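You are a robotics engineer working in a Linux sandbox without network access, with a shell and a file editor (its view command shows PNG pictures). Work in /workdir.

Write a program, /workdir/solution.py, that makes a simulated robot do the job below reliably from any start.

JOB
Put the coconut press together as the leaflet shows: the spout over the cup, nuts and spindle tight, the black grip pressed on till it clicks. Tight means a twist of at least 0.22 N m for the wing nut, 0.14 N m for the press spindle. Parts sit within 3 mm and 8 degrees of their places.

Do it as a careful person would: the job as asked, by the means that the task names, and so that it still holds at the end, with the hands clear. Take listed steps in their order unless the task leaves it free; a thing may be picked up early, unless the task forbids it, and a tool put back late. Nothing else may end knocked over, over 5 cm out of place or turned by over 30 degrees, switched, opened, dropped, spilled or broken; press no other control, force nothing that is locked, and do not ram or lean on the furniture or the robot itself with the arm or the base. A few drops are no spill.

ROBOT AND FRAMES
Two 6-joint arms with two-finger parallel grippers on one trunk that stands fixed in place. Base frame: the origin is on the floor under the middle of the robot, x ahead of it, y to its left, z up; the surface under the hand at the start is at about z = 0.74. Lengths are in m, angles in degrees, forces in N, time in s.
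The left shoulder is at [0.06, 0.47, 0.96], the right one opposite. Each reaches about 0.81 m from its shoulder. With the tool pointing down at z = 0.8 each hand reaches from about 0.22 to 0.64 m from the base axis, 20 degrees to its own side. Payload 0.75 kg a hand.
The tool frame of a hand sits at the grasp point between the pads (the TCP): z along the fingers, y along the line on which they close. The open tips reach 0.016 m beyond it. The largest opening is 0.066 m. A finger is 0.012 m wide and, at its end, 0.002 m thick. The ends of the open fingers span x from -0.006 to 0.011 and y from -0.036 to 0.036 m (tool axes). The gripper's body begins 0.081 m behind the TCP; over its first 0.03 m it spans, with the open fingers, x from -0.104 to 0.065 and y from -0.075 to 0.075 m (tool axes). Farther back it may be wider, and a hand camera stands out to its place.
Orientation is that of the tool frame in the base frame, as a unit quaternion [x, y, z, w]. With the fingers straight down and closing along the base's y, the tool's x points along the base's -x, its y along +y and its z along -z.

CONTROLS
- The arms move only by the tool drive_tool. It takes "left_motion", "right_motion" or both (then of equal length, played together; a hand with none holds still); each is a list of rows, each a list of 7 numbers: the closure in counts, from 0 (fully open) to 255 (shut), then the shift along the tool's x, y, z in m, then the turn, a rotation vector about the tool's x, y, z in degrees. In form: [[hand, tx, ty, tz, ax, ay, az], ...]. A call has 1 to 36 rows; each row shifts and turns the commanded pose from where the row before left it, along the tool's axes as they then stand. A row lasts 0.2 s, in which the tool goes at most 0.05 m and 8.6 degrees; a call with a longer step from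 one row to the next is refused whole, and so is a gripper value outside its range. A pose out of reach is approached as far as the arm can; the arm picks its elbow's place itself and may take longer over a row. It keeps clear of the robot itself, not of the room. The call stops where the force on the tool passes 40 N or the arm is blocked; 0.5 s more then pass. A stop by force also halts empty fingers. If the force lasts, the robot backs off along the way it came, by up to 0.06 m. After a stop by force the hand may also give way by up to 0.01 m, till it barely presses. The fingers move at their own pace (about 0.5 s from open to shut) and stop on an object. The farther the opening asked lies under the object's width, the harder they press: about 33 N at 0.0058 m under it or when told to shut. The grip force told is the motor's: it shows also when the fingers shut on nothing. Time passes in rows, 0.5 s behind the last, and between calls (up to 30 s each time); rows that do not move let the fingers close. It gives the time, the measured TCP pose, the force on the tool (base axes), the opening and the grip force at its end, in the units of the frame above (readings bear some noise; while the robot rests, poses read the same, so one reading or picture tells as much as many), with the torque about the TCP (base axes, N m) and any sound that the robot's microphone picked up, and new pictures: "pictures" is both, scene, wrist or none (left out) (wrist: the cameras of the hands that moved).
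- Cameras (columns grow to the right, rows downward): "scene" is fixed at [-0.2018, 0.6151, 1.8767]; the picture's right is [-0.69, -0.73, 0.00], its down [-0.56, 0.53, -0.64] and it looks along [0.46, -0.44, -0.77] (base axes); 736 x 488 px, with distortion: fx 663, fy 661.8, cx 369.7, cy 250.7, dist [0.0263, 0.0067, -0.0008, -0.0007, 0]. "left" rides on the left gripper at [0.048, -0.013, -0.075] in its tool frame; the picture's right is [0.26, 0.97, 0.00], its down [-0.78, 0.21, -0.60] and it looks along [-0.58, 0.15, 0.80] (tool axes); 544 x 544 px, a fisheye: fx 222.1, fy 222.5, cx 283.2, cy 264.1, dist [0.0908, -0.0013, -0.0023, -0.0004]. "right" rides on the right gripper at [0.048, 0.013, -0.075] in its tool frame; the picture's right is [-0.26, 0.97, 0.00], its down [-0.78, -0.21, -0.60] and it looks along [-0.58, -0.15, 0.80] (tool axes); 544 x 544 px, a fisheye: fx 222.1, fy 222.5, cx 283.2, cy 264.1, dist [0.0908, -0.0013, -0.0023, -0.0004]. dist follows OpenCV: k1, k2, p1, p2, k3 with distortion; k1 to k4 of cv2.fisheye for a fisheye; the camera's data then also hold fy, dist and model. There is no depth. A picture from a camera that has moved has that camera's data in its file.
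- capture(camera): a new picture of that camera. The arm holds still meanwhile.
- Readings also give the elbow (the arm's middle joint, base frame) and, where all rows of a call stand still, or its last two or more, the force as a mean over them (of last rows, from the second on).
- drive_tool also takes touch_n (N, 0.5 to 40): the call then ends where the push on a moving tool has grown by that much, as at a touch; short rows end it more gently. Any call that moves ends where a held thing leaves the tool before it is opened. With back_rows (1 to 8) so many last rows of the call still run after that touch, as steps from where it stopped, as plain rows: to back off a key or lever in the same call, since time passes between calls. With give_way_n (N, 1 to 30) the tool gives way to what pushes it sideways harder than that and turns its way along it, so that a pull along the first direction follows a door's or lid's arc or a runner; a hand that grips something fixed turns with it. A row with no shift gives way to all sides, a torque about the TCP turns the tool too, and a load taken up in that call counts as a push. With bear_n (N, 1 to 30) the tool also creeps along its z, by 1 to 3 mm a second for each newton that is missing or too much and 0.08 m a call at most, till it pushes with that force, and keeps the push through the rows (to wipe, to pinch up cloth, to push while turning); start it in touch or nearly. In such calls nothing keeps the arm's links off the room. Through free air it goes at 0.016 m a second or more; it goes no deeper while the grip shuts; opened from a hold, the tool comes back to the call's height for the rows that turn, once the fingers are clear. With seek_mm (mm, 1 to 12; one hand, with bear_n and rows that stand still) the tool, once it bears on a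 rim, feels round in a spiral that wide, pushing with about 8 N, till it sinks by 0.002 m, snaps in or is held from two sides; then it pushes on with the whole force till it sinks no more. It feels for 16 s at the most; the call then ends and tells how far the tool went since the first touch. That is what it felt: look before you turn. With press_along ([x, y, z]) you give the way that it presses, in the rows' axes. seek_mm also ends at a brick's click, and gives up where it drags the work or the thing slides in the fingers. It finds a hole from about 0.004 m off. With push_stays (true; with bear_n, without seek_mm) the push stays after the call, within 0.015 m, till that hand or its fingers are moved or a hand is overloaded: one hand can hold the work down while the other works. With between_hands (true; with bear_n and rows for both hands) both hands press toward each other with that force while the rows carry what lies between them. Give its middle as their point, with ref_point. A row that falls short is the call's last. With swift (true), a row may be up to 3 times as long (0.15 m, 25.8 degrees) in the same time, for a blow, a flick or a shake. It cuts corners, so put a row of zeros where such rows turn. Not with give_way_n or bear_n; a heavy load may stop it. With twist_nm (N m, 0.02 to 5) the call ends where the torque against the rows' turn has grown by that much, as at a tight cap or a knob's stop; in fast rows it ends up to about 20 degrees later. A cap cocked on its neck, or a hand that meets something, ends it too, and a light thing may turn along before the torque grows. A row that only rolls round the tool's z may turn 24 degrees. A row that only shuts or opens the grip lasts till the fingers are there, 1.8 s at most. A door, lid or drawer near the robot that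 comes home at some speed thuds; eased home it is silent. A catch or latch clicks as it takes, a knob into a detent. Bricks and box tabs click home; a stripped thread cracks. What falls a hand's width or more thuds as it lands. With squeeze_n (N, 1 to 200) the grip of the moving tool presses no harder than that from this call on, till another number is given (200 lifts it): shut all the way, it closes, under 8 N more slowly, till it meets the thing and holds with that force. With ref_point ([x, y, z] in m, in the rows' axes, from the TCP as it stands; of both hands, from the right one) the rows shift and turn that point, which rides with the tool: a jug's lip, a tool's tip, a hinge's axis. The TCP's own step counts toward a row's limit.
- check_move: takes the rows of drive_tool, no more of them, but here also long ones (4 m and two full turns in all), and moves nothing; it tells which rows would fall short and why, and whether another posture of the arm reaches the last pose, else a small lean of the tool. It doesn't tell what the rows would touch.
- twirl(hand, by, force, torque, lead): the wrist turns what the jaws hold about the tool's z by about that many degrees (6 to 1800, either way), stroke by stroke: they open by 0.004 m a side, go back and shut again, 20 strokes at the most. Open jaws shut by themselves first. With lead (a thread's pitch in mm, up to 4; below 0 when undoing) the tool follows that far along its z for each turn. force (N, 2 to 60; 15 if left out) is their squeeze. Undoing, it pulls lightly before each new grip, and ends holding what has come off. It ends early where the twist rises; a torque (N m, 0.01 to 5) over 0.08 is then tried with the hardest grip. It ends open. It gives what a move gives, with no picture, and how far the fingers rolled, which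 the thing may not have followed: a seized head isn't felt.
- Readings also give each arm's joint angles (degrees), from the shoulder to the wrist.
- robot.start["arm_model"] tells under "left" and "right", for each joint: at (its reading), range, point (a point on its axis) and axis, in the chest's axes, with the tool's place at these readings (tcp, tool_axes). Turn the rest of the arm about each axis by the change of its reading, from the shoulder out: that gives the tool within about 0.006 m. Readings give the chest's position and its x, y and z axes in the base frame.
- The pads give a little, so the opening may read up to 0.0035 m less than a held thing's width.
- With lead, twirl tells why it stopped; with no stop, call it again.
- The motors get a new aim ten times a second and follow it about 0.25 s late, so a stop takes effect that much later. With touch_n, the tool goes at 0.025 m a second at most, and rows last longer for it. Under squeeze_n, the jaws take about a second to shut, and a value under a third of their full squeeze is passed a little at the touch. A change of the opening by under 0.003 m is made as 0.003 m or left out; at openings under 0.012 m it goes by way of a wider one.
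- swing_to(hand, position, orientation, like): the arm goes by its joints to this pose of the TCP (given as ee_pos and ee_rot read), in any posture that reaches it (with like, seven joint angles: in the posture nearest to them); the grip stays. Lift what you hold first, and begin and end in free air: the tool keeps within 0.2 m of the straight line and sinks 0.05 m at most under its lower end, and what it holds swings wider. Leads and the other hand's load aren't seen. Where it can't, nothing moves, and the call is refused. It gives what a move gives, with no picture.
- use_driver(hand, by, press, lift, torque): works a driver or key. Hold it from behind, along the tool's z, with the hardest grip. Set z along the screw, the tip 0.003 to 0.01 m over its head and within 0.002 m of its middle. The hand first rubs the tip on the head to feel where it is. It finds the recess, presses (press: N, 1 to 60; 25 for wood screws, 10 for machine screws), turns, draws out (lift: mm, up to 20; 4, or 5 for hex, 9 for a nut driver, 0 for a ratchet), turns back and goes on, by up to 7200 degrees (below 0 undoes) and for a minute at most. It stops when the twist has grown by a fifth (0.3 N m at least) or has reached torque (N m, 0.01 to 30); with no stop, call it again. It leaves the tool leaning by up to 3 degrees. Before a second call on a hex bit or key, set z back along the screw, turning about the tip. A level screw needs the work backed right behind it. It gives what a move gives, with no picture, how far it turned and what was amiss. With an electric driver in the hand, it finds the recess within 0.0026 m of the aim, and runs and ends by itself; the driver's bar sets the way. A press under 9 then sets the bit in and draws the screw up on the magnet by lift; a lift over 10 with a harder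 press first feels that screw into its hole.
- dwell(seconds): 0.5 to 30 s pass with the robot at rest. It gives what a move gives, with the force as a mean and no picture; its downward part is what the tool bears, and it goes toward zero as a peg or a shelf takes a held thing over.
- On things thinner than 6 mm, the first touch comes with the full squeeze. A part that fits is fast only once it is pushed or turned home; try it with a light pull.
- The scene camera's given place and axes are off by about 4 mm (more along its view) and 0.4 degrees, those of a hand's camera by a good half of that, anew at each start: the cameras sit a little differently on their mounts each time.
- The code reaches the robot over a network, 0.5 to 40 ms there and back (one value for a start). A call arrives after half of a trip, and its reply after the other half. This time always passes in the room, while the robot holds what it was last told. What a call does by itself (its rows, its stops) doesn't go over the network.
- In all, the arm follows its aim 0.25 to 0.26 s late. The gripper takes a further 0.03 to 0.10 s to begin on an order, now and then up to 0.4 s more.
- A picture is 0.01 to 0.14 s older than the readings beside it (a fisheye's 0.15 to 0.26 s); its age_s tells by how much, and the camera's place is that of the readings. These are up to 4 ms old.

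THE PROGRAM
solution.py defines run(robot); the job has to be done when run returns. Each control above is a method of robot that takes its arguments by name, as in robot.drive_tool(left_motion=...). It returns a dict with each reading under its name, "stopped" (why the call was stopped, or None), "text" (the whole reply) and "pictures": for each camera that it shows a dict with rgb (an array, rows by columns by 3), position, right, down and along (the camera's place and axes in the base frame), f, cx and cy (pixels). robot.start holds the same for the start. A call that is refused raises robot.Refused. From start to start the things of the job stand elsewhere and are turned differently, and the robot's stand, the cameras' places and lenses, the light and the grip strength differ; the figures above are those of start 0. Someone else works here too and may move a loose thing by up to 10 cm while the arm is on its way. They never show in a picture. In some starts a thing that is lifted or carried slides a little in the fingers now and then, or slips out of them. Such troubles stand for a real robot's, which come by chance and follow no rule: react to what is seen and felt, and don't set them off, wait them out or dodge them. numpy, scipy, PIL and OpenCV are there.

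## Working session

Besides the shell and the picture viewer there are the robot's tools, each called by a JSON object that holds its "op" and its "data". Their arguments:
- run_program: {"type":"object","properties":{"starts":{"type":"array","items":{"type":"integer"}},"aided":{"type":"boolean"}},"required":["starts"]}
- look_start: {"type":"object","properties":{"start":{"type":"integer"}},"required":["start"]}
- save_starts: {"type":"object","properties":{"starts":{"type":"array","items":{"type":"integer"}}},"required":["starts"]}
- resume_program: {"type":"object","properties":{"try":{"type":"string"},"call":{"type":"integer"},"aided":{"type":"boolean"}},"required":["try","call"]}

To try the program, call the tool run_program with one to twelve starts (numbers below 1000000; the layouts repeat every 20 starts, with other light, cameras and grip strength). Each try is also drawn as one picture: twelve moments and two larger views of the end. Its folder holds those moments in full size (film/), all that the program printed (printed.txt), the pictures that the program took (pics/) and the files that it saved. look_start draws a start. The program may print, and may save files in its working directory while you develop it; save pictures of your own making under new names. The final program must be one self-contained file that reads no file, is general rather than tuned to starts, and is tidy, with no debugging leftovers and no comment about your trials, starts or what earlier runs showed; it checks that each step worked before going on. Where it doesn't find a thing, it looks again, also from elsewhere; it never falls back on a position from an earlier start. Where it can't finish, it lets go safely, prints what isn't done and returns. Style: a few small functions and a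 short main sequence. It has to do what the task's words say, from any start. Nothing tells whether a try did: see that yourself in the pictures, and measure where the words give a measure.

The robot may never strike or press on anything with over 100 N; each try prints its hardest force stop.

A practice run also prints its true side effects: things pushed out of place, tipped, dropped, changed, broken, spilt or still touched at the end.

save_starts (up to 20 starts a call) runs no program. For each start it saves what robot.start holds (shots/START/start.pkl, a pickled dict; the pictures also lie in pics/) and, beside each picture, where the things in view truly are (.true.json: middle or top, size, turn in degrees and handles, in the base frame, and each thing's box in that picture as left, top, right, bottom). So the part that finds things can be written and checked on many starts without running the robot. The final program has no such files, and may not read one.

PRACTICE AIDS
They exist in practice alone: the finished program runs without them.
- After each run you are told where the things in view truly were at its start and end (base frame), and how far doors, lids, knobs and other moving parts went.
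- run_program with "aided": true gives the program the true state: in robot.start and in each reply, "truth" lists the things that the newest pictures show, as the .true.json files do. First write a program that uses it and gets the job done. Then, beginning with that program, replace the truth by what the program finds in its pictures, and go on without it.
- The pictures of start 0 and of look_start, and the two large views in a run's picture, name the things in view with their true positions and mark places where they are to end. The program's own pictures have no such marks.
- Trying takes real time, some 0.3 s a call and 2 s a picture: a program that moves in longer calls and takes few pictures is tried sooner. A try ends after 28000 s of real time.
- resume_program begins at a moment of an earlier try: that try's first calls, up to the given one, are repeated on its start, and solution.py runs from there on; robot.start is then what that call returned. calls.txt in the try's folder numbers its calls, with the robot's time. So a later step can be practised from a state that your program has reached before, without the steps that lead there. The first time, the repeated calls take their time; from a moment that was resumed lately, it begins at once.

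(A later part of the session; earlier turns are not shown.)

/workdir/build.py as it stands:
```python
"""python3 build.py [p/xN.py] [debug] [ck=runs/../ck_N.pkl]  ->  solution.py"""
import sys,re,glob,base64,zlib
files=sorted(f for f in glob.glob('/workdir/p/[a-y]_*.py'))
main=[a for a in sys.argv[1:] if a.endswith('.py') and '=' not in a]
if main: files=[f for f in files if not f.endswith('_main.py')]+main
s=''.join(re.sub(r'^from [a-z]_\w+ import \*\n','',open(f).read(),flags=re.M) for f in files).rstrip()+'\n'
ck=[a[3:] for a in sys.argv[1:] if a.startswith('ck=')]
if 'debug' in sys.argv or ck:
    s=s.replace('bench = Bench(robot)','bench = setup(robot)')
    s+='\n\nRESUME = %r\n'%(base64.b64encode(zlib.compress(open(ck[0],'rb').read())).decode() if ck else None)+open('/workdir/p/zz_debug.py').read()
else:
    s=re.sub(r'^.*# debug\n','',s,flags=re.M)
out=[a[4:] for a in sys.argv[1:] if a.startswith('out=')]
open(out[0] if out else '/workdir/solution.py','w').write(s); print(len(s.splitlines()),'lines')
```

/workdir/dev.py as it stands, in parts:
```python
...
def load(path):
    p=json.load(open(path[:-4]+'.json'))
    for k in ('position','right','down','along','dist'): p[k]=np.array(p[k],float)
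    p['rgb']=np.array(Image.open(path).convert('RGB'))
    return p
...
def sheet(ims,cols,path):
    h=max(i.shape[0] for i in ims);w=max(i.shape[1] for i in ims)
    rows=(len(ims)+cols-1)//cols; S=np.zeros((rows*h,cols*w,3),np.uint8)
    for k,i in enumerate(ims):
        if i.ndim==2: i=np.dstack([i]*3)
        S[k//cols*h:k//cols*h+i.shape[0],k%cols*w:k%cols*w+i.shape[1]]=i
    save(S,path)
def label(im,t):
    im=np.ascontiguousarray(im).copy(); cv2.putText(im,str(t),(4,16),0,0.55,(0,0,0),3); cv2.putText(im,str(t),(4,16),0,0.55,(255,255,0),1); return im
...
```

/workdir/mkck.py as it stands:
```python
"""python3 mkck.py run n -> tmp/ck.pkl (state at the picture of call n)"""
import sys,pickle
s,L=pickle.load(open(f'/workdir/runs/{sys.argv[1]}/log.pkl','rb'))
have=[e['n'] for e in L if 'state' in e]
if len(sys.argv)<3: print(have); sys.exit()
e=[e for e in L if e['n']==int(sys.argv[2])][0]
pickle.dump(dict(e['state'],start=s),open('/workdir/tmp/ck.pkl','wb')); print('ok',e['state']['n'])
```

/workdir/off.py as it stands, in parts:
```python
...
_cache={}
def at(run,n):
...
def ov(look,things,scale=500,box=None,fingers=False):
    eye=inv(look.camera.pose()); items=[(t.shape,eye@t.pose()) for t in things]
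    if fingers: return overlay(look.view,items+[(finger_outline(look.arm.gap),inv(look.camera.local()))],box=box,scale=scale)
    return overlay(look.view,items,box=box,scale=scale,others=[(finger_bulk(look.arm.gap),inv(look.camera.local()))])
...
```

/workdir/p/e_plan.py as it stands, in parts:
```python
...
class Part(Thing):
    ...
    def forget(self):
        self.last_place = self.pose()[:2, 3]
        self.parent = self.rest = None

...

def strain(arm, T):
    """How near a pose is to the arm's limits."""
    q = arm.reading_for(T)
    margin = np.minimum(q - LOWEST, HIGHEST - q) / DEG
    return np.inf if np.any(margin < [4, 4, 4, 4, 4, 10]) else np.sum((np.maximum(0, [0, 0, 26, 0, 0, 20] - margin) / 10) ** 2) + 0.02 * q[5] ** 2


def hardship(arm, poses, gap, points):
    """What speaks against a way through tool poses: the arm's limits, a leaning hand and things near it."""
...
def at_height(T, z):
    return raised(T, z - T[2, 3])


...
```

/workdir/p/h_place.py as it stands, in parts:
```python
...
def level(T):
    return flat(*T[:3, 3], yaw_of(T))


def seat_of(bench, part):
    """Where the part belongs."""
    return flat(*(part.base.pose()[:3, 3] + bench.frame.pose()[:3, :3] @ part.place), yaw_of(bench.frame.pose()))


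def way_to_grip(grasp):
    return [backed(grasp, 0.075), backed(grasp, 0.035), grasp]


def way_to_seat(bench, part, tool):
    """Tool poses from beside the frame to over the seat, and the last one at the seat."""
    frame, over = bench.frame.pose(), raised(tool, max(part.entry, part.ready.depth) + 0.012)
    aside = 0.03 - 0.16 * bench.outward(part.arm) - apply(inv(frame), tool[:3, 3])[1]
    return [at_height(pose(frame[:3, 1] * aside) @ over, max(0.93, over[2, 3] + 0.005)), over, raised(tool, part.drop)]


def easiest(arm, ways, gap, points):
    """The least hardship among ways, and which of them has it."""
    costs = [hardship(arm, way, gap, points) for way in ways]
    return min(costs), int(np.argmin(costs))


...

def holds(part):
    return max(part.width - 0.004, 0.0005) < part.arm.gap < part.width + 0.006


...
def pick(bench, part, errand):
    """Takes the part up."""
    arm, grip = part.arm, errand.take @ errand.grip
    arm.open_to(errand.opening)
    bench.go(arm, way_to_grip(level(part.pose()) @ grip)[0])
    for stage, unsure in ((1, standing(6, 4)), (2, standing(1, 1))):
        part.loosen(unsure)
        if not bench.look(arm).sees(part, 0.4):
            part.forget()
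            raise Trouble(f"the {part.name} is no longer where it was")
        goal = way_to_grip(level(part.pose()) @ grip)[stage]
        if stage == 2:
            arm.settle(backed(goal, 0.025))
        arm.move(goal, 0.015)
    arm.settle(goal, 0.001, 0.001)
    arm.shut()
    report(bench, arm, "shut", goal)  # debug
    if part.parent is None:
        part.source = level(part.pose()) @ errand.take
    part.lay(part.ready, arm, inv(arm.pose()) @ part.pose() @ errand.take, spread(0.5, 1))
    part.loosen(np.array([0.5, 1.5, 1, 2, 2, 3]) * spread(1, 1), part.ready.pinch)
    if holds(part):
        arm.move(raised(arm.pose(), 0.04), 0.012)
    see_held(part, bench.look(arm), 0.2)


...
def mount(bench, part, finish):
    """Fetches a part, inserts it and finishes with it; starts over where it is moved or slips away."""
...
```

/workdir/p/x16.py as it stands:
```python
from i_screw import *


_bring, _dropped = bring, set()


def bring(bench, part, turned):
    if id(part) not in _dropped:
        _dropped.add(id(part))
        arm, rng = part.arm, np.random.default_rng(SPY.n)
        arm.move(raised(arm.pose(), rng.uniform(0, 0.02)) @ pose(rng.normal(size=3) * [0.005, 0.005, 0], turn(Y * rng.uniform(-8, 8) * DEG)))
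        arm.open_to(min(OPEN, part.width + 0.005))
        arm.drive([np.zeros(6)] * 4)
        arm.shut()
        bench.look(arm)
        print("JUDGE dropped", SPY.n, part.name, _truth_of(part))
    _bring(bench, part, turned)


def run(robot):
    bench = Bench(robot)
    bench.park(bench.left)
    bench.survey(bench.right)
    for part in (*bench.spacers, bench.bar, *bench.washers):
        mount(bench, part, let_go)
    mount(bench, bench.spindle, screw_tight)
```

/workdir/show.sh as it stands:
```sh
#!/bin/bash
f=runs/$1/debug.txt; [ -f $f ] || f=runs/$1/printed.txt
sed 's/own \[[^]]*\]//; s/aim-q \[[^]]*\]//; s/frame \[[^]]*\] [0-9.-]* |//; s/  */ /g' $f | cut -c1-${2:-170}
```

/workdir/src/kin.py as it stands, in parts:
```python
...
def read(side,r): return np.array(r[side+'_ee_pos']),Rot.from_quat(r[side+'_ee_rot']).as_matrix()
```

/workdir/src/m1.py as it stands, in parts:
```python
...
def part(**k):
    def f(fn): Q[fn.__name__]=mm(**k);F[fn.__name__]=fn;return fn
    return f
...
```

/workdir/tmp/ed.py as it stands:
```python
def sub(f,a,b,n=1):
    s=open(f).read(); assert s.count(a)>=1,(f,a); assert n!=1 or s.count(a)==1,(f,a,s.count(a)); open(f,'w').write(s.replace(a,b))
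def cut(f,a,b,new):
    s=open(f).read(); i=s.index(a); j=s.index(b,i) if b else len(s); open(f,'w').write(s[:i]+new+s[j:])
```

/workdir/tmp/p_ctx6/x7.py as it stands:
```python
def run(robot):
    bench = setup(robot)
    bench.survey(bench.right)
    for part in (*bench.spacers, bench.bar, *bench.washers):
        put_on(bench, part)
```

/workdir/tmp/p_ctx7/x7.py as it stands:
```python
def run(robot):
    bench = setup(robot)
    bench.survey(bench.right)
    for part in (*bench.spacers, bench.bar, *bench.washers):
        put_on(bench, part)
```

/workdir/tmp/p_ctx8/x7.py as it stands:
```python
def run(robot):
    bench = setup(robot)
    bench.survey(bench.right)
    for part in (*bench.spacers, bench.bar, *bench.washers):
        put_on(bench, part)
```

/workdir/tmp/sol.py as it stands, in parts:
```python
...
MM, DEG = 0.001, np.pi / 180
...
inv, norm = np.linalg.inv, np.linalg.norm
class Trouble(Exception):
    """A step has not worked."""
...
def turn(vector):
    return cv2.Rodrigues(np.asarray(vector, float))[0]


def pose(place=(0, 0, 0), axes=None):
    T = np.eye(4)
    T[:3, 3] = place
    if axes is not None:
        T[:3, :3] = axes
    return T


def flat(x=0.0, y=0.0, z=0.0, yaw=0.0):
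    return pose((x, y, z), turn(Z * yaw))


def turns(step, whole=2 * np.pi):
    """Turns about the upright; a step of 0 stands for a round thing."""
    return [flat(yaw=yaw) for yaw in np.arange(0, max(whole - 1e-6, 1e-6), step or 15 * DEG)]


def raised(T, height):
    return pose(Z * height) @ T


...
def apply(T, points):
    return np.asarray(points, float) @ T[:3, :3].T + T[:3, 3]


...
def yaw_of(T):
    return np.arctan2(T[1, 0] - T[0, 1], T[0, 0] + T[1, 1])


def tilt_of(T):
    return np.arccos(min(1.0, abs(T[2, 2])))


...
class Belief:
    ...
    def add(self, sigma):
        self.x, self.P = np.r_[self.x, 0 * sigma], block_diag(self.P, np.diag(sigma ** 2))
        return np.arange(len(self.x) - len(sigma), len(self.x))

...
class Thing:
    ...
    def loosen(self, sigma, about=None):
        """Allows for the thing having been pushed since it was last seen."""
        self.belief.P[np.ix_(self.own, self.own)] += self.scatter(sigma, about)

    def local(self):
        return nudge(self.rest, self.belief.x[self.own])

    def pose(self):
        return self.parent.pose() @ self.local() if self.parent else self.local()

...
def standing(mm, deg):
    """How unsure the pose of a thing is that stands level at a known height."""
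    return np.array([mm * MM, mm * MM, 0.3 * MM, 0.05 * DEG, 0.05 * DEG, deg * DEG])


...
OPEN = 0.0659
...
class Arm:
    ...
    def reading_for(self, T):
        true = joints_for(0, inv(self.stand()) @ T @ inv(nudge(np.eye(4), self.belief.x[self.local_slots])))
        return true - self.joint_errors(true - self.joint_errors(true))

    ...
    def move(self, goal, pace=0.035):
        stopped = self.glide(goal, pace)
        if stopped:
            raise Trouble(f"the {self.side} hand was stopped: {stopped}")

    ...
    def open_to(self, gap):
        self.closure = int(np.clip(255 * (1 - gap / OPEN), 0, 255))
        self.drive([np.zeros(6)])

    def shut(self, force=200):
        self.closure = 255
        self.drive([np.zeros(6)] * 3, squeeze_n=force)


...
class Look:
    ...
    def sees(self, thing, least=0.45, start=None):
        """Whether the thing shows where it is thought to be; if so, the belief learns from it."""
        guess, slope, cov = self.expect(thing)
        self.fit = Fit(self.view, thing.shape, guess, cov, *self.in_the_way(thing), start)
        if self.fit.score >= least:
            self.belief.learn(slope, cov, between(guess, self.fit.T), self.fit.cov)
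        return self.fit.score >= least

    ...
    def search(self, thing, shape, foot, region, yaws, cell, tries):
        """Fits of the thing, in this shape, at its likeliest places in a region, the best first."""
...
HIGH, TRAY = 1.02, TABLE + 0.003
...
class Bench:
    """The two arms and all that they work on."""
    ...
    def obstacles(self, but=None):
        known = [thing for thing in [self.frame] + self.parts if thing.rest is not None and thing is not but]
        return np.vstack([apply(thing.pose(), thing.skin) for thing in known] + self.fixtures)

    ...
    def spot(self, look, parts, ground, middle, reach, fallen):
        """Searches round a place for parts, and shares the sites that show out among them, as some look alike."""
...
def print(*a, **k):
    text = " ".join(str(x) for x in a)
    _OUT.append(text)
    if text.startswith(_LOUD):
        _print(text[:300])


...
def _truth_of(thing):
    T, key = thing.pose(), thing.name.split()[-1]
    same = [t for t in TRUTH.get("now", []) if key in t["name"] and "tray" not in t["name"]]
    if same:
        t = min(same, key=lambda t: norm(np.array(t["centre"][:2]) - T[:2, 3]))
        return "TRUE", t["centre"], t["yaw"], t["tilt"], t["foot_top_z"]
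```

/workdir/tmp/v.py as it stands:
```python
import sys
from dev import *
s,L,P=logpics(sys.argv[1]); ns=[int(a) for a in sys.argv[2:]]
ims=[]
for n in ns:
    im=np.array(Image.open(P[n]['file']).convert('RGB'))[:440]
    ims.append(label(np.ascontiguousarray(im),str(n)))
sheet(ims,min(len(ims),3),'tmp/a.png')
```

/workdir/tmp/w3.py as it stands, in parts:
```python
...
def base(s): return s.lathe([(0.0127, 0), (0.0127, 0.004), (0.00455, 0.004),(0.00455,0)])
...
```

```bash
cd /workdir && ./show.sh 035_start71 190 | awk '/JUDGE dropped 526/,/CHECKPOINT washer brought/' | grep -v "spot" | head -40; ./show.sh 035_start71 190 | awk '/JUDGE dropped 678/,/cannot be/' | grep -v "spot \(wing\|star\)" | head -30; python3 mkck.py 035_start71 | tr ',' '\n' | tail -14 | tr '\n' ' '
```

```text
JUDGE dropped 526 washer ('TRUE', [0.418, -0.304, 0.745], -88.0, 0, [0.743, 0.747])
Starting over: the washer is not in the hand as it should be
 #533 sees frame True 0.70/0.46 moved [ 0.05 -0.02 -0.03] | err [5.8 3.1 0.3] tilt 0.1 true 0
 grip cost 13.3 lean 0 open 50 [ 19.53 29.49 108.67 -3.13 44.34 76.31] [48.31 35.44 59.92 -3.08 87.2 60.96]
 #545 sees washer True 0.69/1.00 moved [ 0.19 1.75 -0.08] | err [ 6.6 3.4 -0.1] tilt 0.0 true 0
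 #547 sees washer True 0.64/1.00 moved [ 0.26 -0.55 -0.2 ] | err [ 6.9 2.8 -0.3] tilt 0.0 true 0
#551 shut: tcp [ 439.68 -340.76 768.33] gap 25.8 F [1.1 0.4 2.5] T [-0.01 0.12 -0.02] miss [ 1.33 0.02 -0.29] [-0.32 -0.03 0.44]
 #553 sees washer True 0.60/1.00 moved [ 1.36 -0.01 0.89] | err [6.7 3.2 0.2] tilt 3.7 true 2
 #556 sees washer True 0.61/1.00 moved [0.01 0.13 0.31] | err [5.8 2.7 1.2] tilt 0.9 true 2
 #556 sees frame True 0.80/0.31 moved [-0.47 0.28 0.03] | err [5.3 3.3 0.4] tilt 0.1 true 0
CHECKPOINT washer brought 557 t=982
JUDGE dropped 678 spindle ('TRUE', [0.608, -0.325, 0.758], -168.0, 90, [0.738, 0.778])
Starting over: the spindle is not in the hand as it should be
 #685 sees frame True 0.73/0.46 moved [ 0.03 -0. -0.02] | err [5. 3.3 0.3] tilt 0.2 true 0
 spot spindle 1 [ 615.04 -321.28] 12 0.71 27.6 True
 spot spindle 1 [ 618.39 -336.82] -167 0.55 20.2 True
 spot spindle 1 [ 616.19 -330.04] 12 0.43 16.0 True
 spot spindle 1 [ 614.92 -321.16] 12 0.74 36.6 True
 spot spindle 1 [ 618.27 -336.67] -167 0.52 20.6 True
Starting over: the spindle cannot be brought to its place
 681  685  688  690  694  697  699  703  706  708  712  715  717  721] 
```

```bash
cd /workdir && ./show.sh 035_start71 190 | awk '/CHECKPOINT washer brought 557/,/JUDGE dropped 611/' | grep -v "spot" | head -40; python3 tmp/v.py 035_start71 376 400 685 688 690 694 2>&1 | tail -1;  python3 mkck.py 035_start71 | cut -c1-700
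```

```text
CHECKPOINT washer brought 557 t=982
 #558 sees washer True 0.58/1.00 moved [-0.02 0.09 0.11] | err [6. 3.3 1.2] tilt 0.7 true 3
 #558 sees frame True 0.59/0.23 moved [ 0.15 0.05 -0.02] | err [5.4 3.4 0.4] tilt 0.1 true 0
 #560 sees washer True 0.62/1.00 moved [0.01 0.04 0.15] | err [5.6 3.1 1.1] tilt 0.2 true 4
 #560 sees frame True 0.66/0.20 moved [ 0.31 -0.12 -0.15] | err [5.7 3.3 0.3] tilt 0.1 true 0
 hover [-0.07 -0.22 19.06] tilt 0.2
 sink [-0.07 -0.22 19.06] [-1.5 -1. 0.9]
 sink [-0.22 -0.04 16.64] [-3. -1.6 -0.4]
 sink [ 0.15 0.24 14.64] [-3. -3.8 -1.1]
 sink [-0.37 -0.03 11.24] [ 2.1 2.7 -0.6]
 sink [ 0.36 0.69 11.25] [-2.5 -3.9 2.5]
 sink [-0.15 0.25 5.53] [-2.2 -3.1 0.9]
 #566 sees washer True 0.68/0.86 moved [-0.15 0.08 0.12] | err [5.3 3.6 1.8] tilt 2.0 true 4
 #566 sees frame True 0.67/0.21 moved [-0.33 -0. 0.13] | err [5.4 3.2 0.4] tilt 0.2 true 0
 down to 8.0: [-0.05 0.46 5.57] tilt 2.0 ('TRUE', [0.402, -0.089, 0.936], -47.0, 4, [0.933, 0.94])
 sink [-0.05 0.46 5.57] [-1.6 -2.8 0.6]
 #567 sees washer True 0.67/0.88 moved [-0.05 0.03 0.08] | err [5.2 2.7 1.9] tilt 2.5 true 4
 #567 sees frame True 0.68/0.21 moved [-0.01 -0.32 -0.12] | err [5.4 2.9 0.3] tilt 0.1 true 0
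 down to 6.0: [-0.12 0.69 5.74] tilt 2.5 ('TRUE', [0.402, -0.088, 0.936], -47.0, 4, [0.933, 0.94])
 #570 sees frame True 0.72/0.26 moved [ 0.13 0.26 -0.08] | err [5.5 3.2 0.2] tilt 0.1 true 0
 #570 sees washer True 0.71/0.87 moved [-0.32 0.54 0.49] | err [5.2 3.7 0.5] tilt 1.7 true 0
 left at [-0.31 0.53 0.47] tilt 1.7 ('TRUE', [0.402, -0.089, 0.931], -47.0, 0, [0.929, 0.933])
CHECKPOINT washer 571 t=1002
PART washer
 grip cost 13.2 lean 0 open 50 [ 25.7 30.33 107.09 -3.15 45.2 -52.58] [64.74 25.04 77.53 -3.02 79.98 77.34]
 #575 sees washer True 0.56/1.00 moved [-2.64 -1.3 -0.71] | err [ 5.7 0.2 11.3] tilt 0.0 true 0
 #577 sees washer True 0.51/1.00 moved [-0.5 0.07 -0.71] | err [ 5.2 0.2 10.6] tilt 0.0 true 0
#581 shut: tcp [ 423.5 -301.25 766.88] gap 0.0 F [-0.1 0.4 0.3] T [-0.03 0.08 0.01] miss [-0.51 -0.39 -0.6 ] [-0.03 0.1 -0.04]
Starting over: the washer is not in the hand as it should be
 #587 sees frame True 0.71/0.47 moved [-0. -0. 0.02] | err [5.6 3. 0.8] tilt 0.1 true 0
 grip cost 8.7 lean 0 open 50 [ 25.14 32. 106.45 -3.16 44.12 -53.08] [64.75 24.93 77.06 -3.06 80.6 77.38]
 #598 sees washer True 0.67/1.00 moved [-0.24 0.36 0.29] | err [6.3 1.5 0.3] tilt 0.0 true 0
 #600 sees washer True 0.65/1.00 moved [ 0.2 0.04 -0.03] | err [6.5 1.5 0.3] tilt 0.0 true 0
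#604 shut: tcp [ 432.07 -300.88 761.04] gap 25.3 F [ 0.3 -0.3 0.4] T [-0.07 0.05 -0.04] miss [0.83 0.69 0.88] [ 0.07 0.17 -0.32]
 #606 sees washer True 0.60/0.96 moved [ 0.87 0.57 -0.06] | err [6.3 2.5 0. ] tilt 1.0 true 0
JUDGE dropped 611 washer ('TRUE', [0.42, -0.31, 0.745], -83.0, 0, [0.743, 0.747])
KeyError: 400
[283, 287, 289, 296, 301, 304, 308, 311, 314, 319, 321, 330, 334, 336, 338, 344, 348, 351, 357, 359, 371, 376, 379, 383, 386, 389, 394, 396, 405, 409, 411, 413, 423, 426, 429, 434, 436, 453, 458, 462, 466, 469, 472, 477, 479, 486, 490, 492, 494, 500, 504, 507, 512, 514, 521, 526, 529, 533, 536, 539, 545, 547, 553, 556, 558, 560, 566, 567, 570, 575, 577, 582, 587, 590, 593, 598, 600, 606, 611, 614, 618, 621, 624, 630, 632, 638, 641, 643, 645, 656, 658, 661, 666, 668, 673, 678, 681, 685, 688, 690, 694, 697, 699, 703, 706, 708, 712, 715, 717, 721]
```

```bash
cd /workdir; grep CHECKPOINT runs/035_start71/debug.txt | tail -2; python3 - <<'E'
s=open('p/x16.py').read()
s=s[:s.index('def run')]+'''def run(robot):
    bench = Bench(robot)
    mount(bench, bench.spindle, screw_tight)
'''
s=s.replace('np.random.default_rng(SPY.n)','np.random.default_rng(5)').replace('rng.uniform(0, 0.02)','0.002').replace('rng.normal(size=3) * [0.005, 0.005, 0], turn(Y * rng.uniform(-8, 8) * DEG)','(0.012, 0.004, 0), turn(Y * 5 * DEG)')
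open('p/x17.py','w').write(s)
E
N=$(grep CHECKPOINT runs/035_start71/debug.txt | tail -1 | awk '{print $3}'); echo $N; python3 build.py p/x17.py ck=runs/035_start71/ck_$N.pkl
```

```text
CHECKPOINT washer brought 642 t=1159
CHECKPOINT washer 662 t=1187
662
1846 lines
```

{"op": "resume_program", "data": {"try": "035_start71", "call": 662, "aided": true}}

```text
start 71: the program ran to its end; ended at 1392 s after 100 calls; force stops 0; side effects: none; picture: runs/036_start71/film.png
truly, at the start (base frame, m): press frame middle [0.493, -0.069, 0.842], turned 110.0 degrees; milk cup middle [0.337, 0.193, 0.764], turned -86.0 degrees; milk strainer middle [0.34, 0.309, 0.755], turned -86.0 degrees; drip pan middle [0.506, 0.321, 0.757], turned -86.0 degrees; press basket middle [0.542, 0.199, 0.778], turned -86.0 degrees; plunger middle [0.44, 0.197, 0.762], turned -86.0 degrees; post spacer middle [0.501, -0.287, 0.763], turned -91.0 degrees; post spacer middle [0.5, -0.342, 0.763], turned -91.0 degrees; cross bar middle [0.575, -0.374, 0.75], turned -91.0 degrees; thick washer middle [0.431, -0.286, 0.757], turned -91.0 degrees; thick washer middle [0.43, -0.341, 0.757], turned -91.0 degrees; wing nut middle [0.356, -0.29, 0.754], turned -91.0 degrees; wing nut middle [0.355, -0.362, 0.754], turned -91.0 degrees; press spindle middle [0.499, -0.432, 0.776], turned -91.0 degrees; star grip middle [0.404, -0.441, 0.757], turned -91.0 degrees; fittings tray middle [0.465, -0.372, 0.755], turned -91.0 degrees
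truly, at the end (base frame, m): press frame middle [0.338, -0.039, 0.842], turned 164.0 degrees; milk cup middle [0.354, 0.011, 0.773], turned -146.0 degrees; milk strainer middle [0.353, 0.011, 0.792], turned -72.0 degrees; drip pan middle [0.333, -0.056, 0.819], turned 164.0 degrees; press basket middle [0.329, -0.068, 0.85], turned -87.0 degrees; plunger middle [0.329, -0.068, 0.882], turned 47.0 degrees; cross bar middle [0.33, -0.067, 0.922], turned 164.0 degrees; thick washer middle [0.257, -0.047, 0.931], turned -8.0 degrees; thick washer middle [0.402, -0.089, 0.931], turned -47.0 degrees; wing nut middle [0.354, -0.289, 0.754], turned -91.0 degrees; wing nut middle [0.352, -0.361, 0.754], turned -91.0 degrees; press spindle middle [0.452, -0.479, 0.758], turned 106.0 degrees; star grip middle [0.387, -0.436, 0.757], turned -102.0 degrees; basket tray middle [0.438, 0.265, 0.748], turned -86.0 degrees
JUDGE dropped 682 spindle ('TRUE', [0.452, -0.479, 0.758], 106.0, 90, [0.737, 0.779])
Starting over: the spindle is not in the hand as it should be
Starting over: the spindle is no longer where it was
Starting over: the spindle is no longer where it was
Starting over: the spindle is no longer where it was
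Starting over: the spindle is no longer where it was
ecent call last):
  File "solution.py", line 1827, in run
    _plain_run(SPY)
    ~~~~~~~~~~^^^^^
  File "solution.py", line 1691, in run
    mount(bench, bench.spindle, screw_tight)
    ~~~~~^^^^^^^^^^^^^^^^^^^^^^^^^^^^^^^^^^^
  File "solution.py", line 1584, in mount
    raise Trouble(f"the {part.name} could not be put in its place")
<run_path>.Trouble: the spindle could not be put in its place

calls 762 cpu 20
```

```bash
cd /workdir && ./show.sh 036_start71 190 | awk '/JUDGE dropped/,/XXX/' | grep -v "spot \(wing\)" | head -24; python3 mkck.py 036_start71
```

```text
JUDGE dropped 682 spindle ('TRUE', [0.452, -0.479, 0.758], 106.0, 90, [0.737, 0.779])
Starting over: the spindle is not in the hand as it should be
 #689 sees frame True 0.73/0.46 moved [ 0.01 0.02 -0.01] | err [4.8 3.3 0.4] tilt 0.2 true 0
 spot star grip 0 [ 393.8 -432.8] 18 0.94 36.8 True
 spot spindle 1 [ 458.61 -476.21] -74 0.57 27.6 True
 spot spindle 1 [ 443.13 -480.43] 106 0.47 21.8 True
 spot spindle 1 [ 460.62 -477.17] -74 0.48 32.8 True
 spot spindle 1 [ 444.93 -481.67] 106 0.39 26.3 True
 grip cost 42.3 lean 75 open 53 [ -3.12 23.97 122.22 11.62 22.88 -35.97] [ 44.62 13.81 130.52 134.58 47.99 21.2 ]
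 #700 sees spindle True 0.45/1.00 moved [ 0.77 1.25 -0. ] | err [9.4 3.1 6. ] tilt 0.0 true 90
 #702 sees spindle False 0.35/1.00 moved [0. 0. 0.] | err [9.4 3.1 6. ] tilt 0.0 true 90
Starting over: the spindle is no longer where it was
 #707 sees frame True 0.74/0.46 moved [ 0.01 -0. -0.01] | err [4.8 3.2 0.3] tilt 0.2 true 0
 spot star grip 0 [ 394.18 -432.94] 18 0.94 36.6 True
 spot spindle 1 [ 459.15 -476.01] -74 0.58 28.5 True
 spot spindle 1 [ 443.67 -480.15] 105 0.45 20.5 True
 spot spindle 1 [ 457.62 -477.81] -74 0.48 33.9 True
 spot spindle 1 [ 444.83 -481.97] 108 0.38 25.4 True
 grip cost 42.8 lean 75 open 53 [ -3.28 23.66 122.85 12.04 22.65 -36.67] [ 44.6 13.85 130.5 134.52 47.99 21.26]
 #718 sees spindle True 0.48/1.00 moved [2.77 1.64 0.05] | err [8.4 2.8 6.1] tilt 0.0 true 90
 #720 sees spindle False 0.39/1.00 moved [0. 0. 0.] | err [8.4 2.8 6.1] tilt 0.0 true 90
Starting over: the spindle is no longer where it was
 #725 sees frame True 0.75/0.46 moved [0.01 0. 0. ] | err [4.8 3.1 0.2] tilt 0.2 true 0
 spot star grip 0 [ 394.54 -433.09] 18 0.94 36.6 True
[666, 668, 677, 682, 685, 689, 692, 695, 700, 702, 707, 710, 713, 718, 720, 725, 728, 731, 736, 738, 743, 746, 749, 754, 756, 761]
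```

```bash
cd /workdir && cat > tmp/s3.py <<'E'
from off import *
ims=[]
for run,n in (('036_start71',700),('036_start71',702),('036_start71',720)):
    b,look=at(run,n); p=b.spindle; p.loosen(standing(3,3)); look.sees(p,0.1)
    ims.append(label(ov(look,[p],scale=500),'%d %.2f'%(n,look.fit.score)))
sheet(ims,3,'tmp/a.png')
E
(ulimit -v 3300000; timeout 300 python3 -c "exec(open('tmp/s3.py').read())")
```

```text
(no output)
```

View /workdir/tmp/a.png

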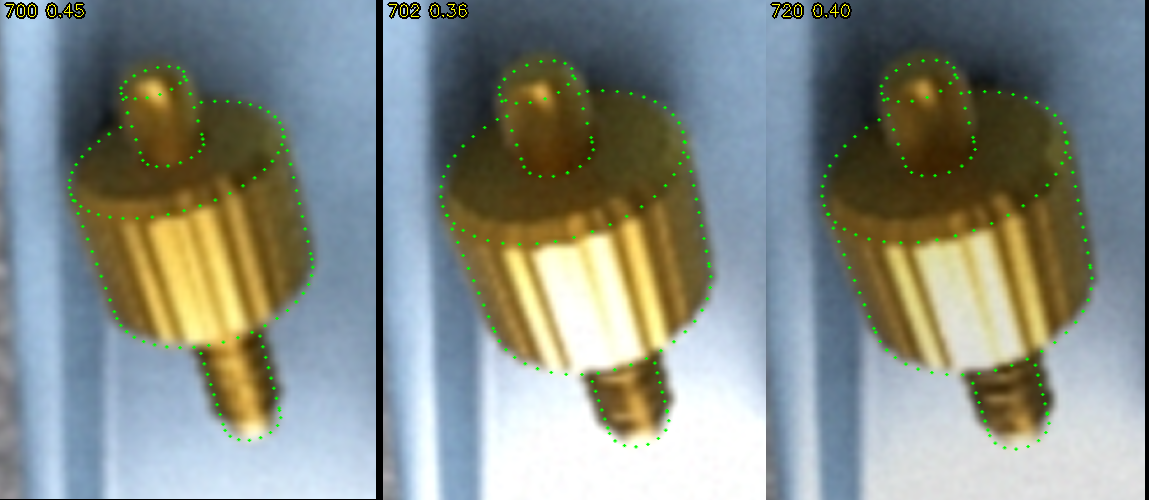

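```bash
cd /workdir && python3 - <<'E'
import glob,re,collections
R=collections.defaultdict(list); F=[]
for f in sorted(glob.glob('runs/0[23][45689]_*/debug.txt')):
    if f[5:8] not in('026','028','029','034','035'): continue
    L=open(f).read().splitlines()
    for i,l in enumerate(L):
        if 'grip cost' in l:
            for m in L[i+1:i+3]:
                g=re.search(r'sees (.*) (True|False) ([\d.]+)/',m)
                if g: (R[g[1]].append(float(g[3])) if g[2]=='True' else F.append((f[5:16],g[1],g[3])))
for k,v in R.items(): print(k,len(v),sorted(v)[:4])
print(F)
E
```

```text
cup 41 [0.7, 0.72, 0.74, 0.75]
strainer 40 [0.64, 0.65, 0.66, 0.67]
drip pan 42 [0.52, 0.54, 0.57, 0.57]
basket 40 [0.63, 0.66, 0.66, 0.66]
plunger 40 [0.67, 0.69, 0.7, 0.71]
spacer 84 [0.6, 0.61, 0.62, 0.63]
cross bar 42 [0.71, 0.71, 0.71, 0.71]
washer 90 [0.51, 0.53, 0.56, 0.58]
wing nut 70 [0.47, 0.49, 0.51, 0.51]
spindle 36 [0.5, 0.53, 0.55, 0.56]
star grip 34 [0.76, 0.77, 0.77, 0.8]
[('026_start27', 'wing nut', '0.01'), ('026_start28', 'wing nut', '0.00'), ('028_start34', 'plunger', '0.03'), ('028_start36', 'plunger', '0.01'), ('029_start64', 'cup', '0.00')]
```

```bash
cd /workdir && sed -i 's/if not bench.look(arm).sees(part, 0.4):/if not bench.look(arm).sees(part, 0.28):/' p/h_place.py && cat > p/x18.py <<'E'
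from i_screw import *


def run(robot):
    bench = Bench(robot)
    mount(bench, bench.spindle, screw_tight)
E
python3 mkck.py 036_start71 689 && python3 build.py p/x18.py ck=tmp/ck.pkl
```

```text
ok 689
1830 lines
```

{"op": "resume_program", "data": {"try": "036_start71", "call": 689, "aided": true}}

```text
start 71: the program ran to its end; ended at 1396 s after 71 calls; force stops 0; side effects: none; picture: runs/037_start71/film.png
truly, at the start (base frame, m): press frame middle [0.493, -0.069, 0.842], turned 110.0 degrees; milk cup middle [0.337, 0.193, 0.764], turned -86.0 degrees; milk strainer middle [0.34, 0.309, 0.755], turned -86.0 degrees; drip pan middle [0.506, 0.321, 0.757], turned -86.0 degrees; press basket middle [0.542, 0.199, 0.778], turned -86.0 degrees; plunger middle [0.44, 0.197, 0.762], turned -86.0 degrees; post spacer middle [0.501, -0.287, 0.763], turned -91.0 degrees; post spacer middle [0.5, -0.342, 0.763], turned -91.0 degrees; cross bar middle [0.575, -0.374, 0.75], turned -91.0 degrees; thick washer middle [0.431, -0.286, 0.757], turned -91.0 degrees; thick washer middle [0.43, -0.341, 0.757], turned -91.0 degrees; wing nut middle [0.356, -0.29, 0.754], turned -91.0 degrees; wing nut middle [0.355, -0.362, 0.754], turned -91.0 degrees; press spindle middle [0.499, -0.432, 0.776], turned -91.0 degrees; star grip middle [0.404, -0.441, 0.757], turned -91.0 degrees; fittings tray middle [0.465, -0.372, 0.755], turned -91.0 degrees
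truly, at the end (base frame, m): press frame middle [0.338, -0.039, 0.842], turned 164.0 degrees; milk cup middle [0.354, 0.011, 0.773], turned -146.0 degrees; milk strainer middle [0.353, 0.011, 0.792], turned -72.0 degrees; drip pan middle [0.333, -0.056, 0.819], turned 164.0 degrees; press basket middle [0.329, -0.068, 0.85], turned -87.0 degrees; plunger middle [0.329, -0.068, 0.882], turned 47.0 degrees; cross bar middle [0.33, -0.067, 0.922], turned 164.0 degrees; thick washer middle [0.257, -0.047, 0.931], turned -8.0 degrees; thick washer middle [0.402, -0.089, 0.931], turned -47.0 degrees; wing nut middle [0.276, -0.329, 0.754], turned -67.0 degrees; wing nut middle [0.314, -0.385, 0.754], turned -74.0 degrees; press spindle middle [0.453, -0.47, 0.758], turned 107.0 degrees; star grip middle [0.37, -0.446, 0.757], turned -85.0 degrees; basket tray middle [0.438, 0.265, 0.748], turned -86.0 degrees; fittings tray middle [0.423, -0.363, 0.755], turned -75.0 degrees
Starting over: the spindle is not in the hand as it should be
Starting over: the spindle cannot be brought to its place
Starting over: the spindle cannot be brought to its place
Starting over: the spindle cannot be brought to its place
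Starting over: the spindle cannot be brought to its place
ecent call last):
  File "solution.py", line 1811, in run
    _plain_run(SPY)
    ~~~~~~~~~~^^^^^
  File "solution.py", line 1675, in run
    mount(bench, bench.spindle, screw_tight)
    ~~~~~^^^^^^^^^^^^^^^^^^^^^^^^^^^^^^^^^^^
  File "solution.py", line 1584, in mount
    raise Trouble(f"the {part.name} could not be put in its place")
<run_path>.Trouble: the spindle could not be put in its place

calls 760 cpu 19
```

```bash
cd /workdir && ./show.sh 037_start71 200 | grep -v "spot \(wing\|star\)" | head -14; python3 - <<'E'
import pickle,numpy as np
np.set_printoptions(suppress=True,precision=1,linewidth=200)
s,L=pickle.load(open('runs/037_start71/log.pkl','rb'))
for e in L[:32]:
    r=e['reply']; t=[x for x in r.get('truth') or [] if 'fittings' in x['name']]
    print(e['n'],len(e['kw'].get('right_motion',[])),np.array(r['right_ee_pos'])*1e3,np.array(r['right_joint angles']),np.array(r['right_ft_force']),round(r['right_finger_gap']*1e3),(t[0]['centre'],t[0]['yaw']) if t and 'state' in e else '')
E
```

```text
PART spindle
 spot spindle 1 [ 459.34 -476.25] -74 0.58 28.5 True
 spot spindle 1 [ 443.74 -480.43] 105 0.45 20.8 True
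 spot spindle 1 [ 460.37 -477.1 ] -74 0.51 35.8 True
 spot spindle 1 [ 444.82 -481.37] 104 0.39 25.9 True
 grip cost 42.4 lean 75 open 53 [ -3.02 23.91 122.34 11.28 22.71 -34.99] [ 44.73 13.75 130.61 134.87 47.89 21.09]
 #700 sees spindle True 0.47/1.00 moved [0.2 1.01 0.04] | err [8.6 2.9 6. ] tilt 0.0 true 90
 #702 sees spindle True 0.38/1.00 moved [ 0.4 -0.07 0.17] | err [9. 2.8 6.2] tilt 0.0 true 90
#709 shut: tcp [ 453.49 -475.74 768.57] gap 35.8 F [-0.8 -0.5 0.2] T [-0.05 -0.02 -0.09] miss [ 1.47 2.96 -0.06] [-0.3 -0.21 0.09]
Starting over: the spindle is not in the hand as it should be
 #715 sees frame True 0.73/0.46 moved [ 0.04 -0.02 -0.01] | err [4.9 3.2 0.3] tilt 0.2 true 0
 spot spindle 1 [ 459.61 -467.21] -74 0.57 28.0 True
 spot spindle 1 [ 444.11 -471.68] 107 0.46 21.0 True
 spot spindle 1 [ 461.41 -467.78] -73 0.47 32.4 True
690 19 [ 515.  -356.1 1041.3] [15.  24.5  0.  59.3 -2.3 98.5 -2.9] [-3.9 -1.6 -1.6] 41 
691 6 [ 513.1 -358.5  975.4] [15.1 23.9  0.  72.9 -3.1 85.3 -2.7] [0.5 0.1 0.8] 41 
692 1 [ 513.1 -358.5  975.1] [15.1 23.9  0.  73.  -3.1 85.2 -2.7] [ 0.  -0.6  1.8] 41 ([0.462, -0.372, 0.755], -91.0)
693 16 [ 421.7 -477.   954.9] [ -9.  -11.3   0.  129.5  25.3  35.3 -48.5] [ 3.4 -1.   0.4] 41 
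694 9 [ 422.8 -474.1  888.1] [ -9.1  -2.4   0.  135.9  43.   23.  -68.5] [ 0.3 -1.1  1.2] 41 
695 1 [ 422.7 -474.1  888. ] [ -9.1  -2.4   0.  135.9  43.   22.9 -68.5] [-0.4 -0.9  1.8] 41 ([0.462, -0.372, 0.755], -91.0)
696 1 [ 421.5 -473.6  886.6] [ -9.1  -2.4   0.  136.2  43.6  22.8 -69.3] [-0.7 -0.3  1. ] 54 
697 7 [ 420.2 -477.1  924.3] [ -8.9  -8.1   0.  133.1  30.   29.2 -54.2] [-0.3 -0.3 -2. ] 54 
698 11 [ 425.1 -486.9  926.9] [ -4.1  -0.1   0.  117.4   3.4  51.3 -26.9] [-2.7  0.2 -0.3] 54 
699 7 [ 425.4 -479.4  840. ] [ -3.5  10.1   0.  124.3   6.8  34.5 -30.8] [ 0.2 -0.6 -0.1] 54 
700 1 [ 425.2 -479.4  839.8] [ -3.5  10.1   0.  124.3   6.8  34.4 -30.8] [ 0.3 -0.4  1.2] 54 ([0.462, -0.372, 0.755], -91.0)
701 7 [ 432.3 -478.6  798.2] [ -3.6  17.4   0.  124.    9.   27.8 -34.3] [-2.4  0.2  1.5] 54 
702 1 [ 432.5 -478.6  798.2] [ -3.6  17.5   0.  124.    9.   27.8 -34.3] [-1.7 -0.3  1.6] 54 ([0.462, -0.372, 0.755], -91.0)
703 4 [ 436.6 -476.   792.1] [ -3.2  18.9   0.  123.2   9.7  27.  -33.1] [-2.5 -0.4  0.7] 54 
704 4 [ 437.6 -477.5  790.4] [ -3.2  19.3   0.  122.9   8.6  27.1 -32.7] [-1.8  0.3  0.8] 54 
705 5 [ 442.9 -475.8  765.4] [ -3.1  24.1   0.  121.8  10.6  23.7 -34.3] [-1.5 -0.4  1.4] 54 
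706 4 [ 443.2 -475.7  765.4] [ -3.1  24.1   0.  121.7  10.6  23.7 -34.1] [-1.4 -1.2  0.4] 54 
707 4 [ 443.4 -475.6  765.5] [ -3.1  24.2   0.  121.7  10.6  23.6 -34. ] [-0.5 -1.3  2.1] 54 
708 4 [ 443.6 -474.6  765.6] [ -2.9  24.2   0.  121.7  10.5  23.6 -33.6] [-0.7 -1.2  1.2] 54 
709 3 [ 444.8 -471.5  766. ] [ -2.6  24.2   0.  121.6  11.3  23.4 -34.6] [-0.8 -0.5  0.2] 36 
710 1 [ 444.8 -471.5  766. ] [ -2.6  24.2   0.  121.6  11.3  23.4 -34.6] [-1.4 -0.5  1.9] 36 ([0.423, -0.363, 0.755], -75.0)
711 1 [ 444.4 -470.5  765.7] [ -2.4  24.2   0.  121.6  11.1  23.6 -34.6] [-0.6  0.3  0.3] 42 
712 8 [ 435.6 -476.5  805.2] [ -3.1  16.7   0.  123.3   8.3  28.9 -31.9] [ 2.5  0.  -1.1] 42 
713 12 [ 433.  -486.7 1017.1] [ -3.6  -4.2   0.  104.    2.   68.6 -23.7] [ 0.1 -0.8 -1.4] 42 
714 23 [ 334.1  -55.8 1041.9] [58.3 21.6  0.  64.2 -4.3 85.2 -1.9] [-1.7 -3.8 -1.3] 42 
715 1 [ 334.1  -55.8 1042. ] [58.3 21.7  0.  64.2 -4.3 85.2 -1.9] [-2.  -3.7 -1.3] 42 ([0.423, -0.363, 0.755], -75.0)
716 19 [ 515.5 -357.3 1040.4] [14.9 24.5  0.  59.4 -2.4 98.3 -3.3] [-3.2 -0.2 -1.9] 42 
717 5 [ 513.1 -357.3  976. ] [15.2 24.3  0.  72.2 -2.9 86.1 -2.2] [-1.   0.6  0.3] 42 
718 1 [ 513.1 -357.   975.4] [15.2 24.3  0.  72.2 -2.9 86.1 -2.2] [-2.2  0.3  0.4] 42 ([0.423, -0.363, 0.755], -75.0)
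719 15 [ 420.7 -470.5  954.3] [ -7.5 -11.5   0.  129.8  24.1  34.8 -46.9] [ 3.  -1.2  0.3] 42 
720 9 [ 421.3 -463.7  887.2] [ -7.1  -2.7   0.  136.4  42.6  22.1 -67.1] [-0.5 -0.3  1.8] 42 
721 1 [ 421.2 -463.7  887. ] [ -7.1  -2.7   0.  136.4  42.7  22.1 -67.1] [-0.1 -0.8  0.5] 42 ([0.423, -0.363, 0.755], -75.0)
```

View /workdir/runs/037_start71/film.png

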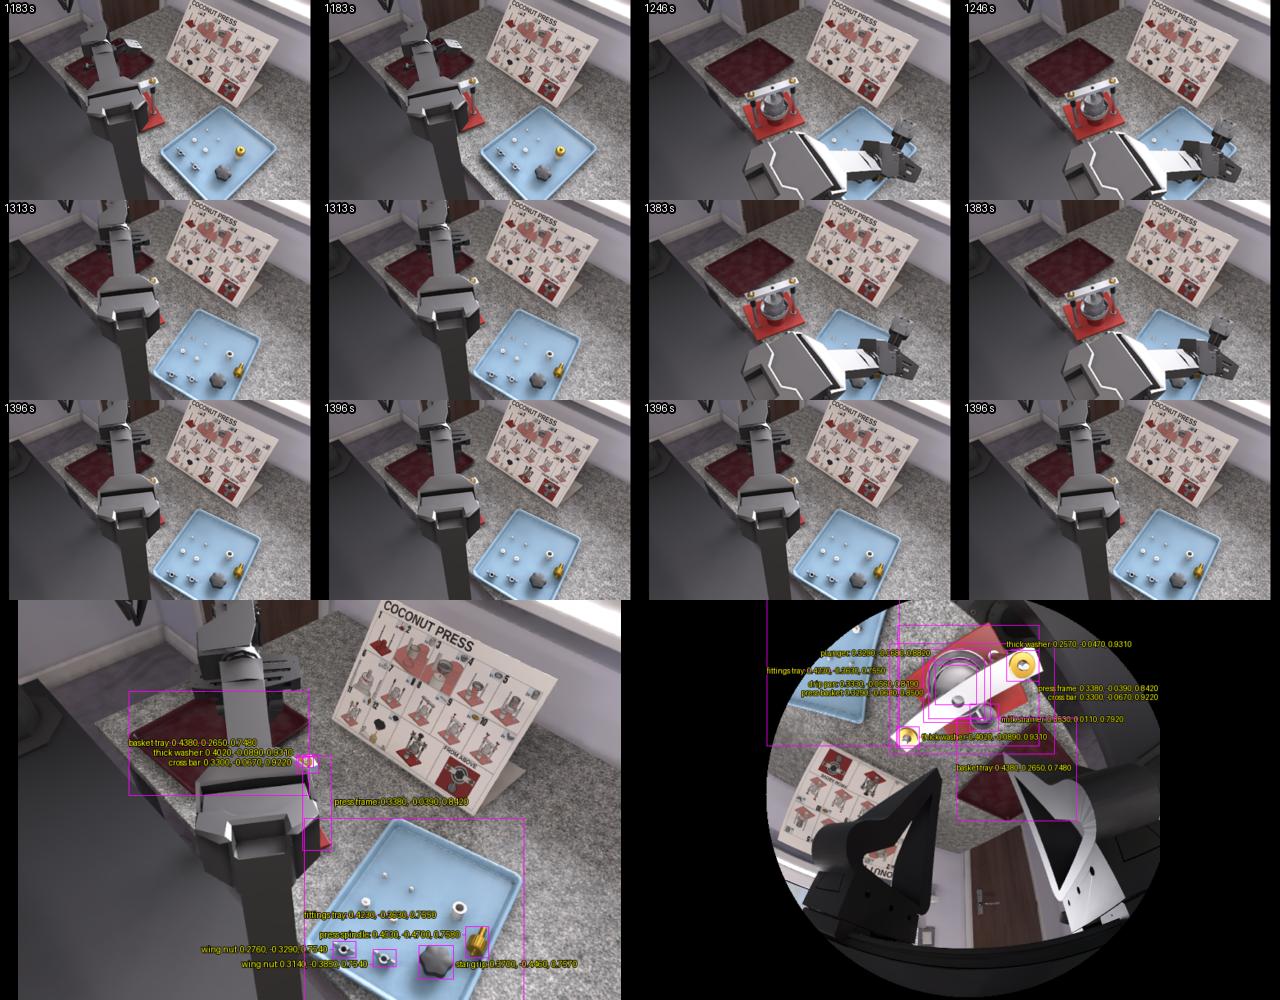

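```bash
cd /workdir && python3 - <<'E'
exec(open('tmp/ed.py').read())
sub('p/e_plan.py','''def strain(arm, T):''','''def catches(T, width, gap, points):
    """Whether the fingers would catch any of the points as they close from gap on a thing of this width."""
    x, y, z = abs(apply(inv(T), points)).T
    return np.any((x < 0.013) & (y > width / 2 - 0.004) & (y < gap / 2) & (z < 0.02))


def strain(arm, T):''')
cut('p/h_place.py','def easiest(','def holds(','''def easiest(arm, choices, way, gap, points):
    """The least hardship among the ways that these choices lead to, and the choice that has it."""
    options = [(hardship(arm, way(choice), gap, points), choice) for choice in choices]
    return min(options, key=lambda option: option[0], default=(np.inf, None))


class Errand:
    """The easiest way to fetch a part: which way round it is taken, the grip, the opening, its turn in its seat."""

    def __init__(self, bench, part):
        arm, points, seat, place = part.arm, bench.obstacles(but=part), seat_of(bench, part), level(part.pose())
        takes, puts = [T @ part.shape.stance for T in turns(part.lie.period)], turns(part.period * part.keyed)
        least = 1000
        for grip in part.lie.grips:
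            putting, put = easiest(arm, puts, lambda T: way_to_seat(bench, part, seat @ T @ grip), part.width + 0.01, points)
            for opening, narrowness in ((part.width + 0.024, 0), (part.width + 0.01, 8)):
                if putting + narrowness < least:
                    clean = [T for T in takes if not catches(place @ T @ grip, part.width, opening, points)]
                    taking, take = easiest(arm, clean, lambda T: way_to_grip(place @ T @ grip), opening, points)
                    if putting + narrowness + taking < least:
                        least = putting + narrowness + taking
                        self.take, self.grip, self.opening, self.turned = take, grip, min(OPEN, opening), put
        if least == 1000:
            part.forget()
            raise Trouble(f"the {part.name} cannot be brought to its place")
        print("   grip cost %.1f lean %.0f open %.0f" % (least, tilt_of(self.grip) / DEG, self.opening * 1e3), arm.reading_for(part.pose() @ self.take @ self.grip) / DEG, arm.reading_for(seat @ self.turned @ self.grip) / DEG)  # debug


''')
E
cat > p/x17.py <<'E'
from i_screw import *


_bring, _dropped = bring, set()


def bring(bench, part, turned):
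    if id(part) not in _dropped:
        _dropped.add(id(part))
        arm = part.arm
        foot = apply(bench.trays[arm], [0.055, 0.085, 0])
        foot[2] = TRAY + 0.003
        goal = pose(foot, turn(Y * -20 * DEG)) @ flat(yaw=yaw_of(part.pose())) @ inv(part.local())
        arm.move(raised(goal, 0.05))
        arm.move(goal, 0.01)
        arm.open_to(OPEN)
        arm.move(raised(arm.pose(), 0.06))
        arm.shut()
        bench.look(arm)
        print("JUDGE dropped", SPY.n, part.name, _truth_of(part))
    _bring(bench, part, turned)


def run(robot):
    bench = Bench(robot)
    print("JUDGE", bench.trays[bench.right], apply(bench.trays[bench.right], [0.055, 0.085, 0]))
    mount(bench, bench.spindle, screw_tight)
E
python3 build.py p/x17.py ck=runs/035_start71/ck_662.pkl
cat > tmp/e1.py <<'E'
from off import *
import off
for run,side,n,c in pickle.load(open('tmp/surveys.pkl','rb'))[-6:]:
    off._cache[run]=c; b,look=at(run,n); arm=look.arm; parts=[p for p in b.parts if p.arm is arm]
    b.spot(look,parts,TRAY,b.trays[arm][:2,3],0.16,0)
    b.fixtures+=[apply(at_height(p.pose(),TRAY),p.peg) for p in parts]
    if side=='right': print(b.trays[arm][:2], apply(b.trays[arm], [0.055, 0.085, 0]))
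    for p in parts:
        if p.base.rest is None: continue
        pts=b.obstacles(but=p)
        print(p.name,'%.2f'%np.mean([catches(level(p.pose())@T@g,p.width,p.width+.024,pts) for T in turns(p.lie.period) for g in p.lie.grips]),end='; ')
    print()
E
(ulimit -v 3300000; timeout 300 python3 -c "exec(open('tmp/e1.py').read())")
```

```text
1859 lines
drip pan 0.00; basket 0.00; plunger 0.00; strainer 0.00; cup 0.00; 
[[ 0.    1.    0.    0.47]
 [-1.    0.    0.   -0.36]] [ 0.56 -0.42  0.74]
cross bar 0.00; star grip 0.00; spindle 0.00; spacer 0.00; spacer 0.00; washer 0.00; washer 0.00; wing nut 0.00; wing nut 0.00; 
drip pan 0.02; basket 0.00; plunger 0.00; strainer 0.00; cup 0.00; 
[[ 0.    1.    0.    0.46]
 [-1.    0.    0.   -0.4 ]] [ 0.55 -0.45  0.74]
cross bar 0.00; star grip 0.00; spindle 0.00; spacer 0.00; spacer 0.00; washer 0.00; washer 0.00; wing nut 0.00; wing nut 0.00; 
drip pan 0.00; basket 0.00; plunger 0.00; strainer 0.00; cup 0.00; 
[[ 0.    1.    0.    0.45]
 [-1.    0.    0.   -0.4 ]] [ 0.54 -0.45  0.74]
cross bar 0.00; star grip 0.00; spindle 0.00; spacer 0.00; spacer 0.00; washer 0.00; washer 0.00; wing nut 0.00; wing nut 0.00; 
```

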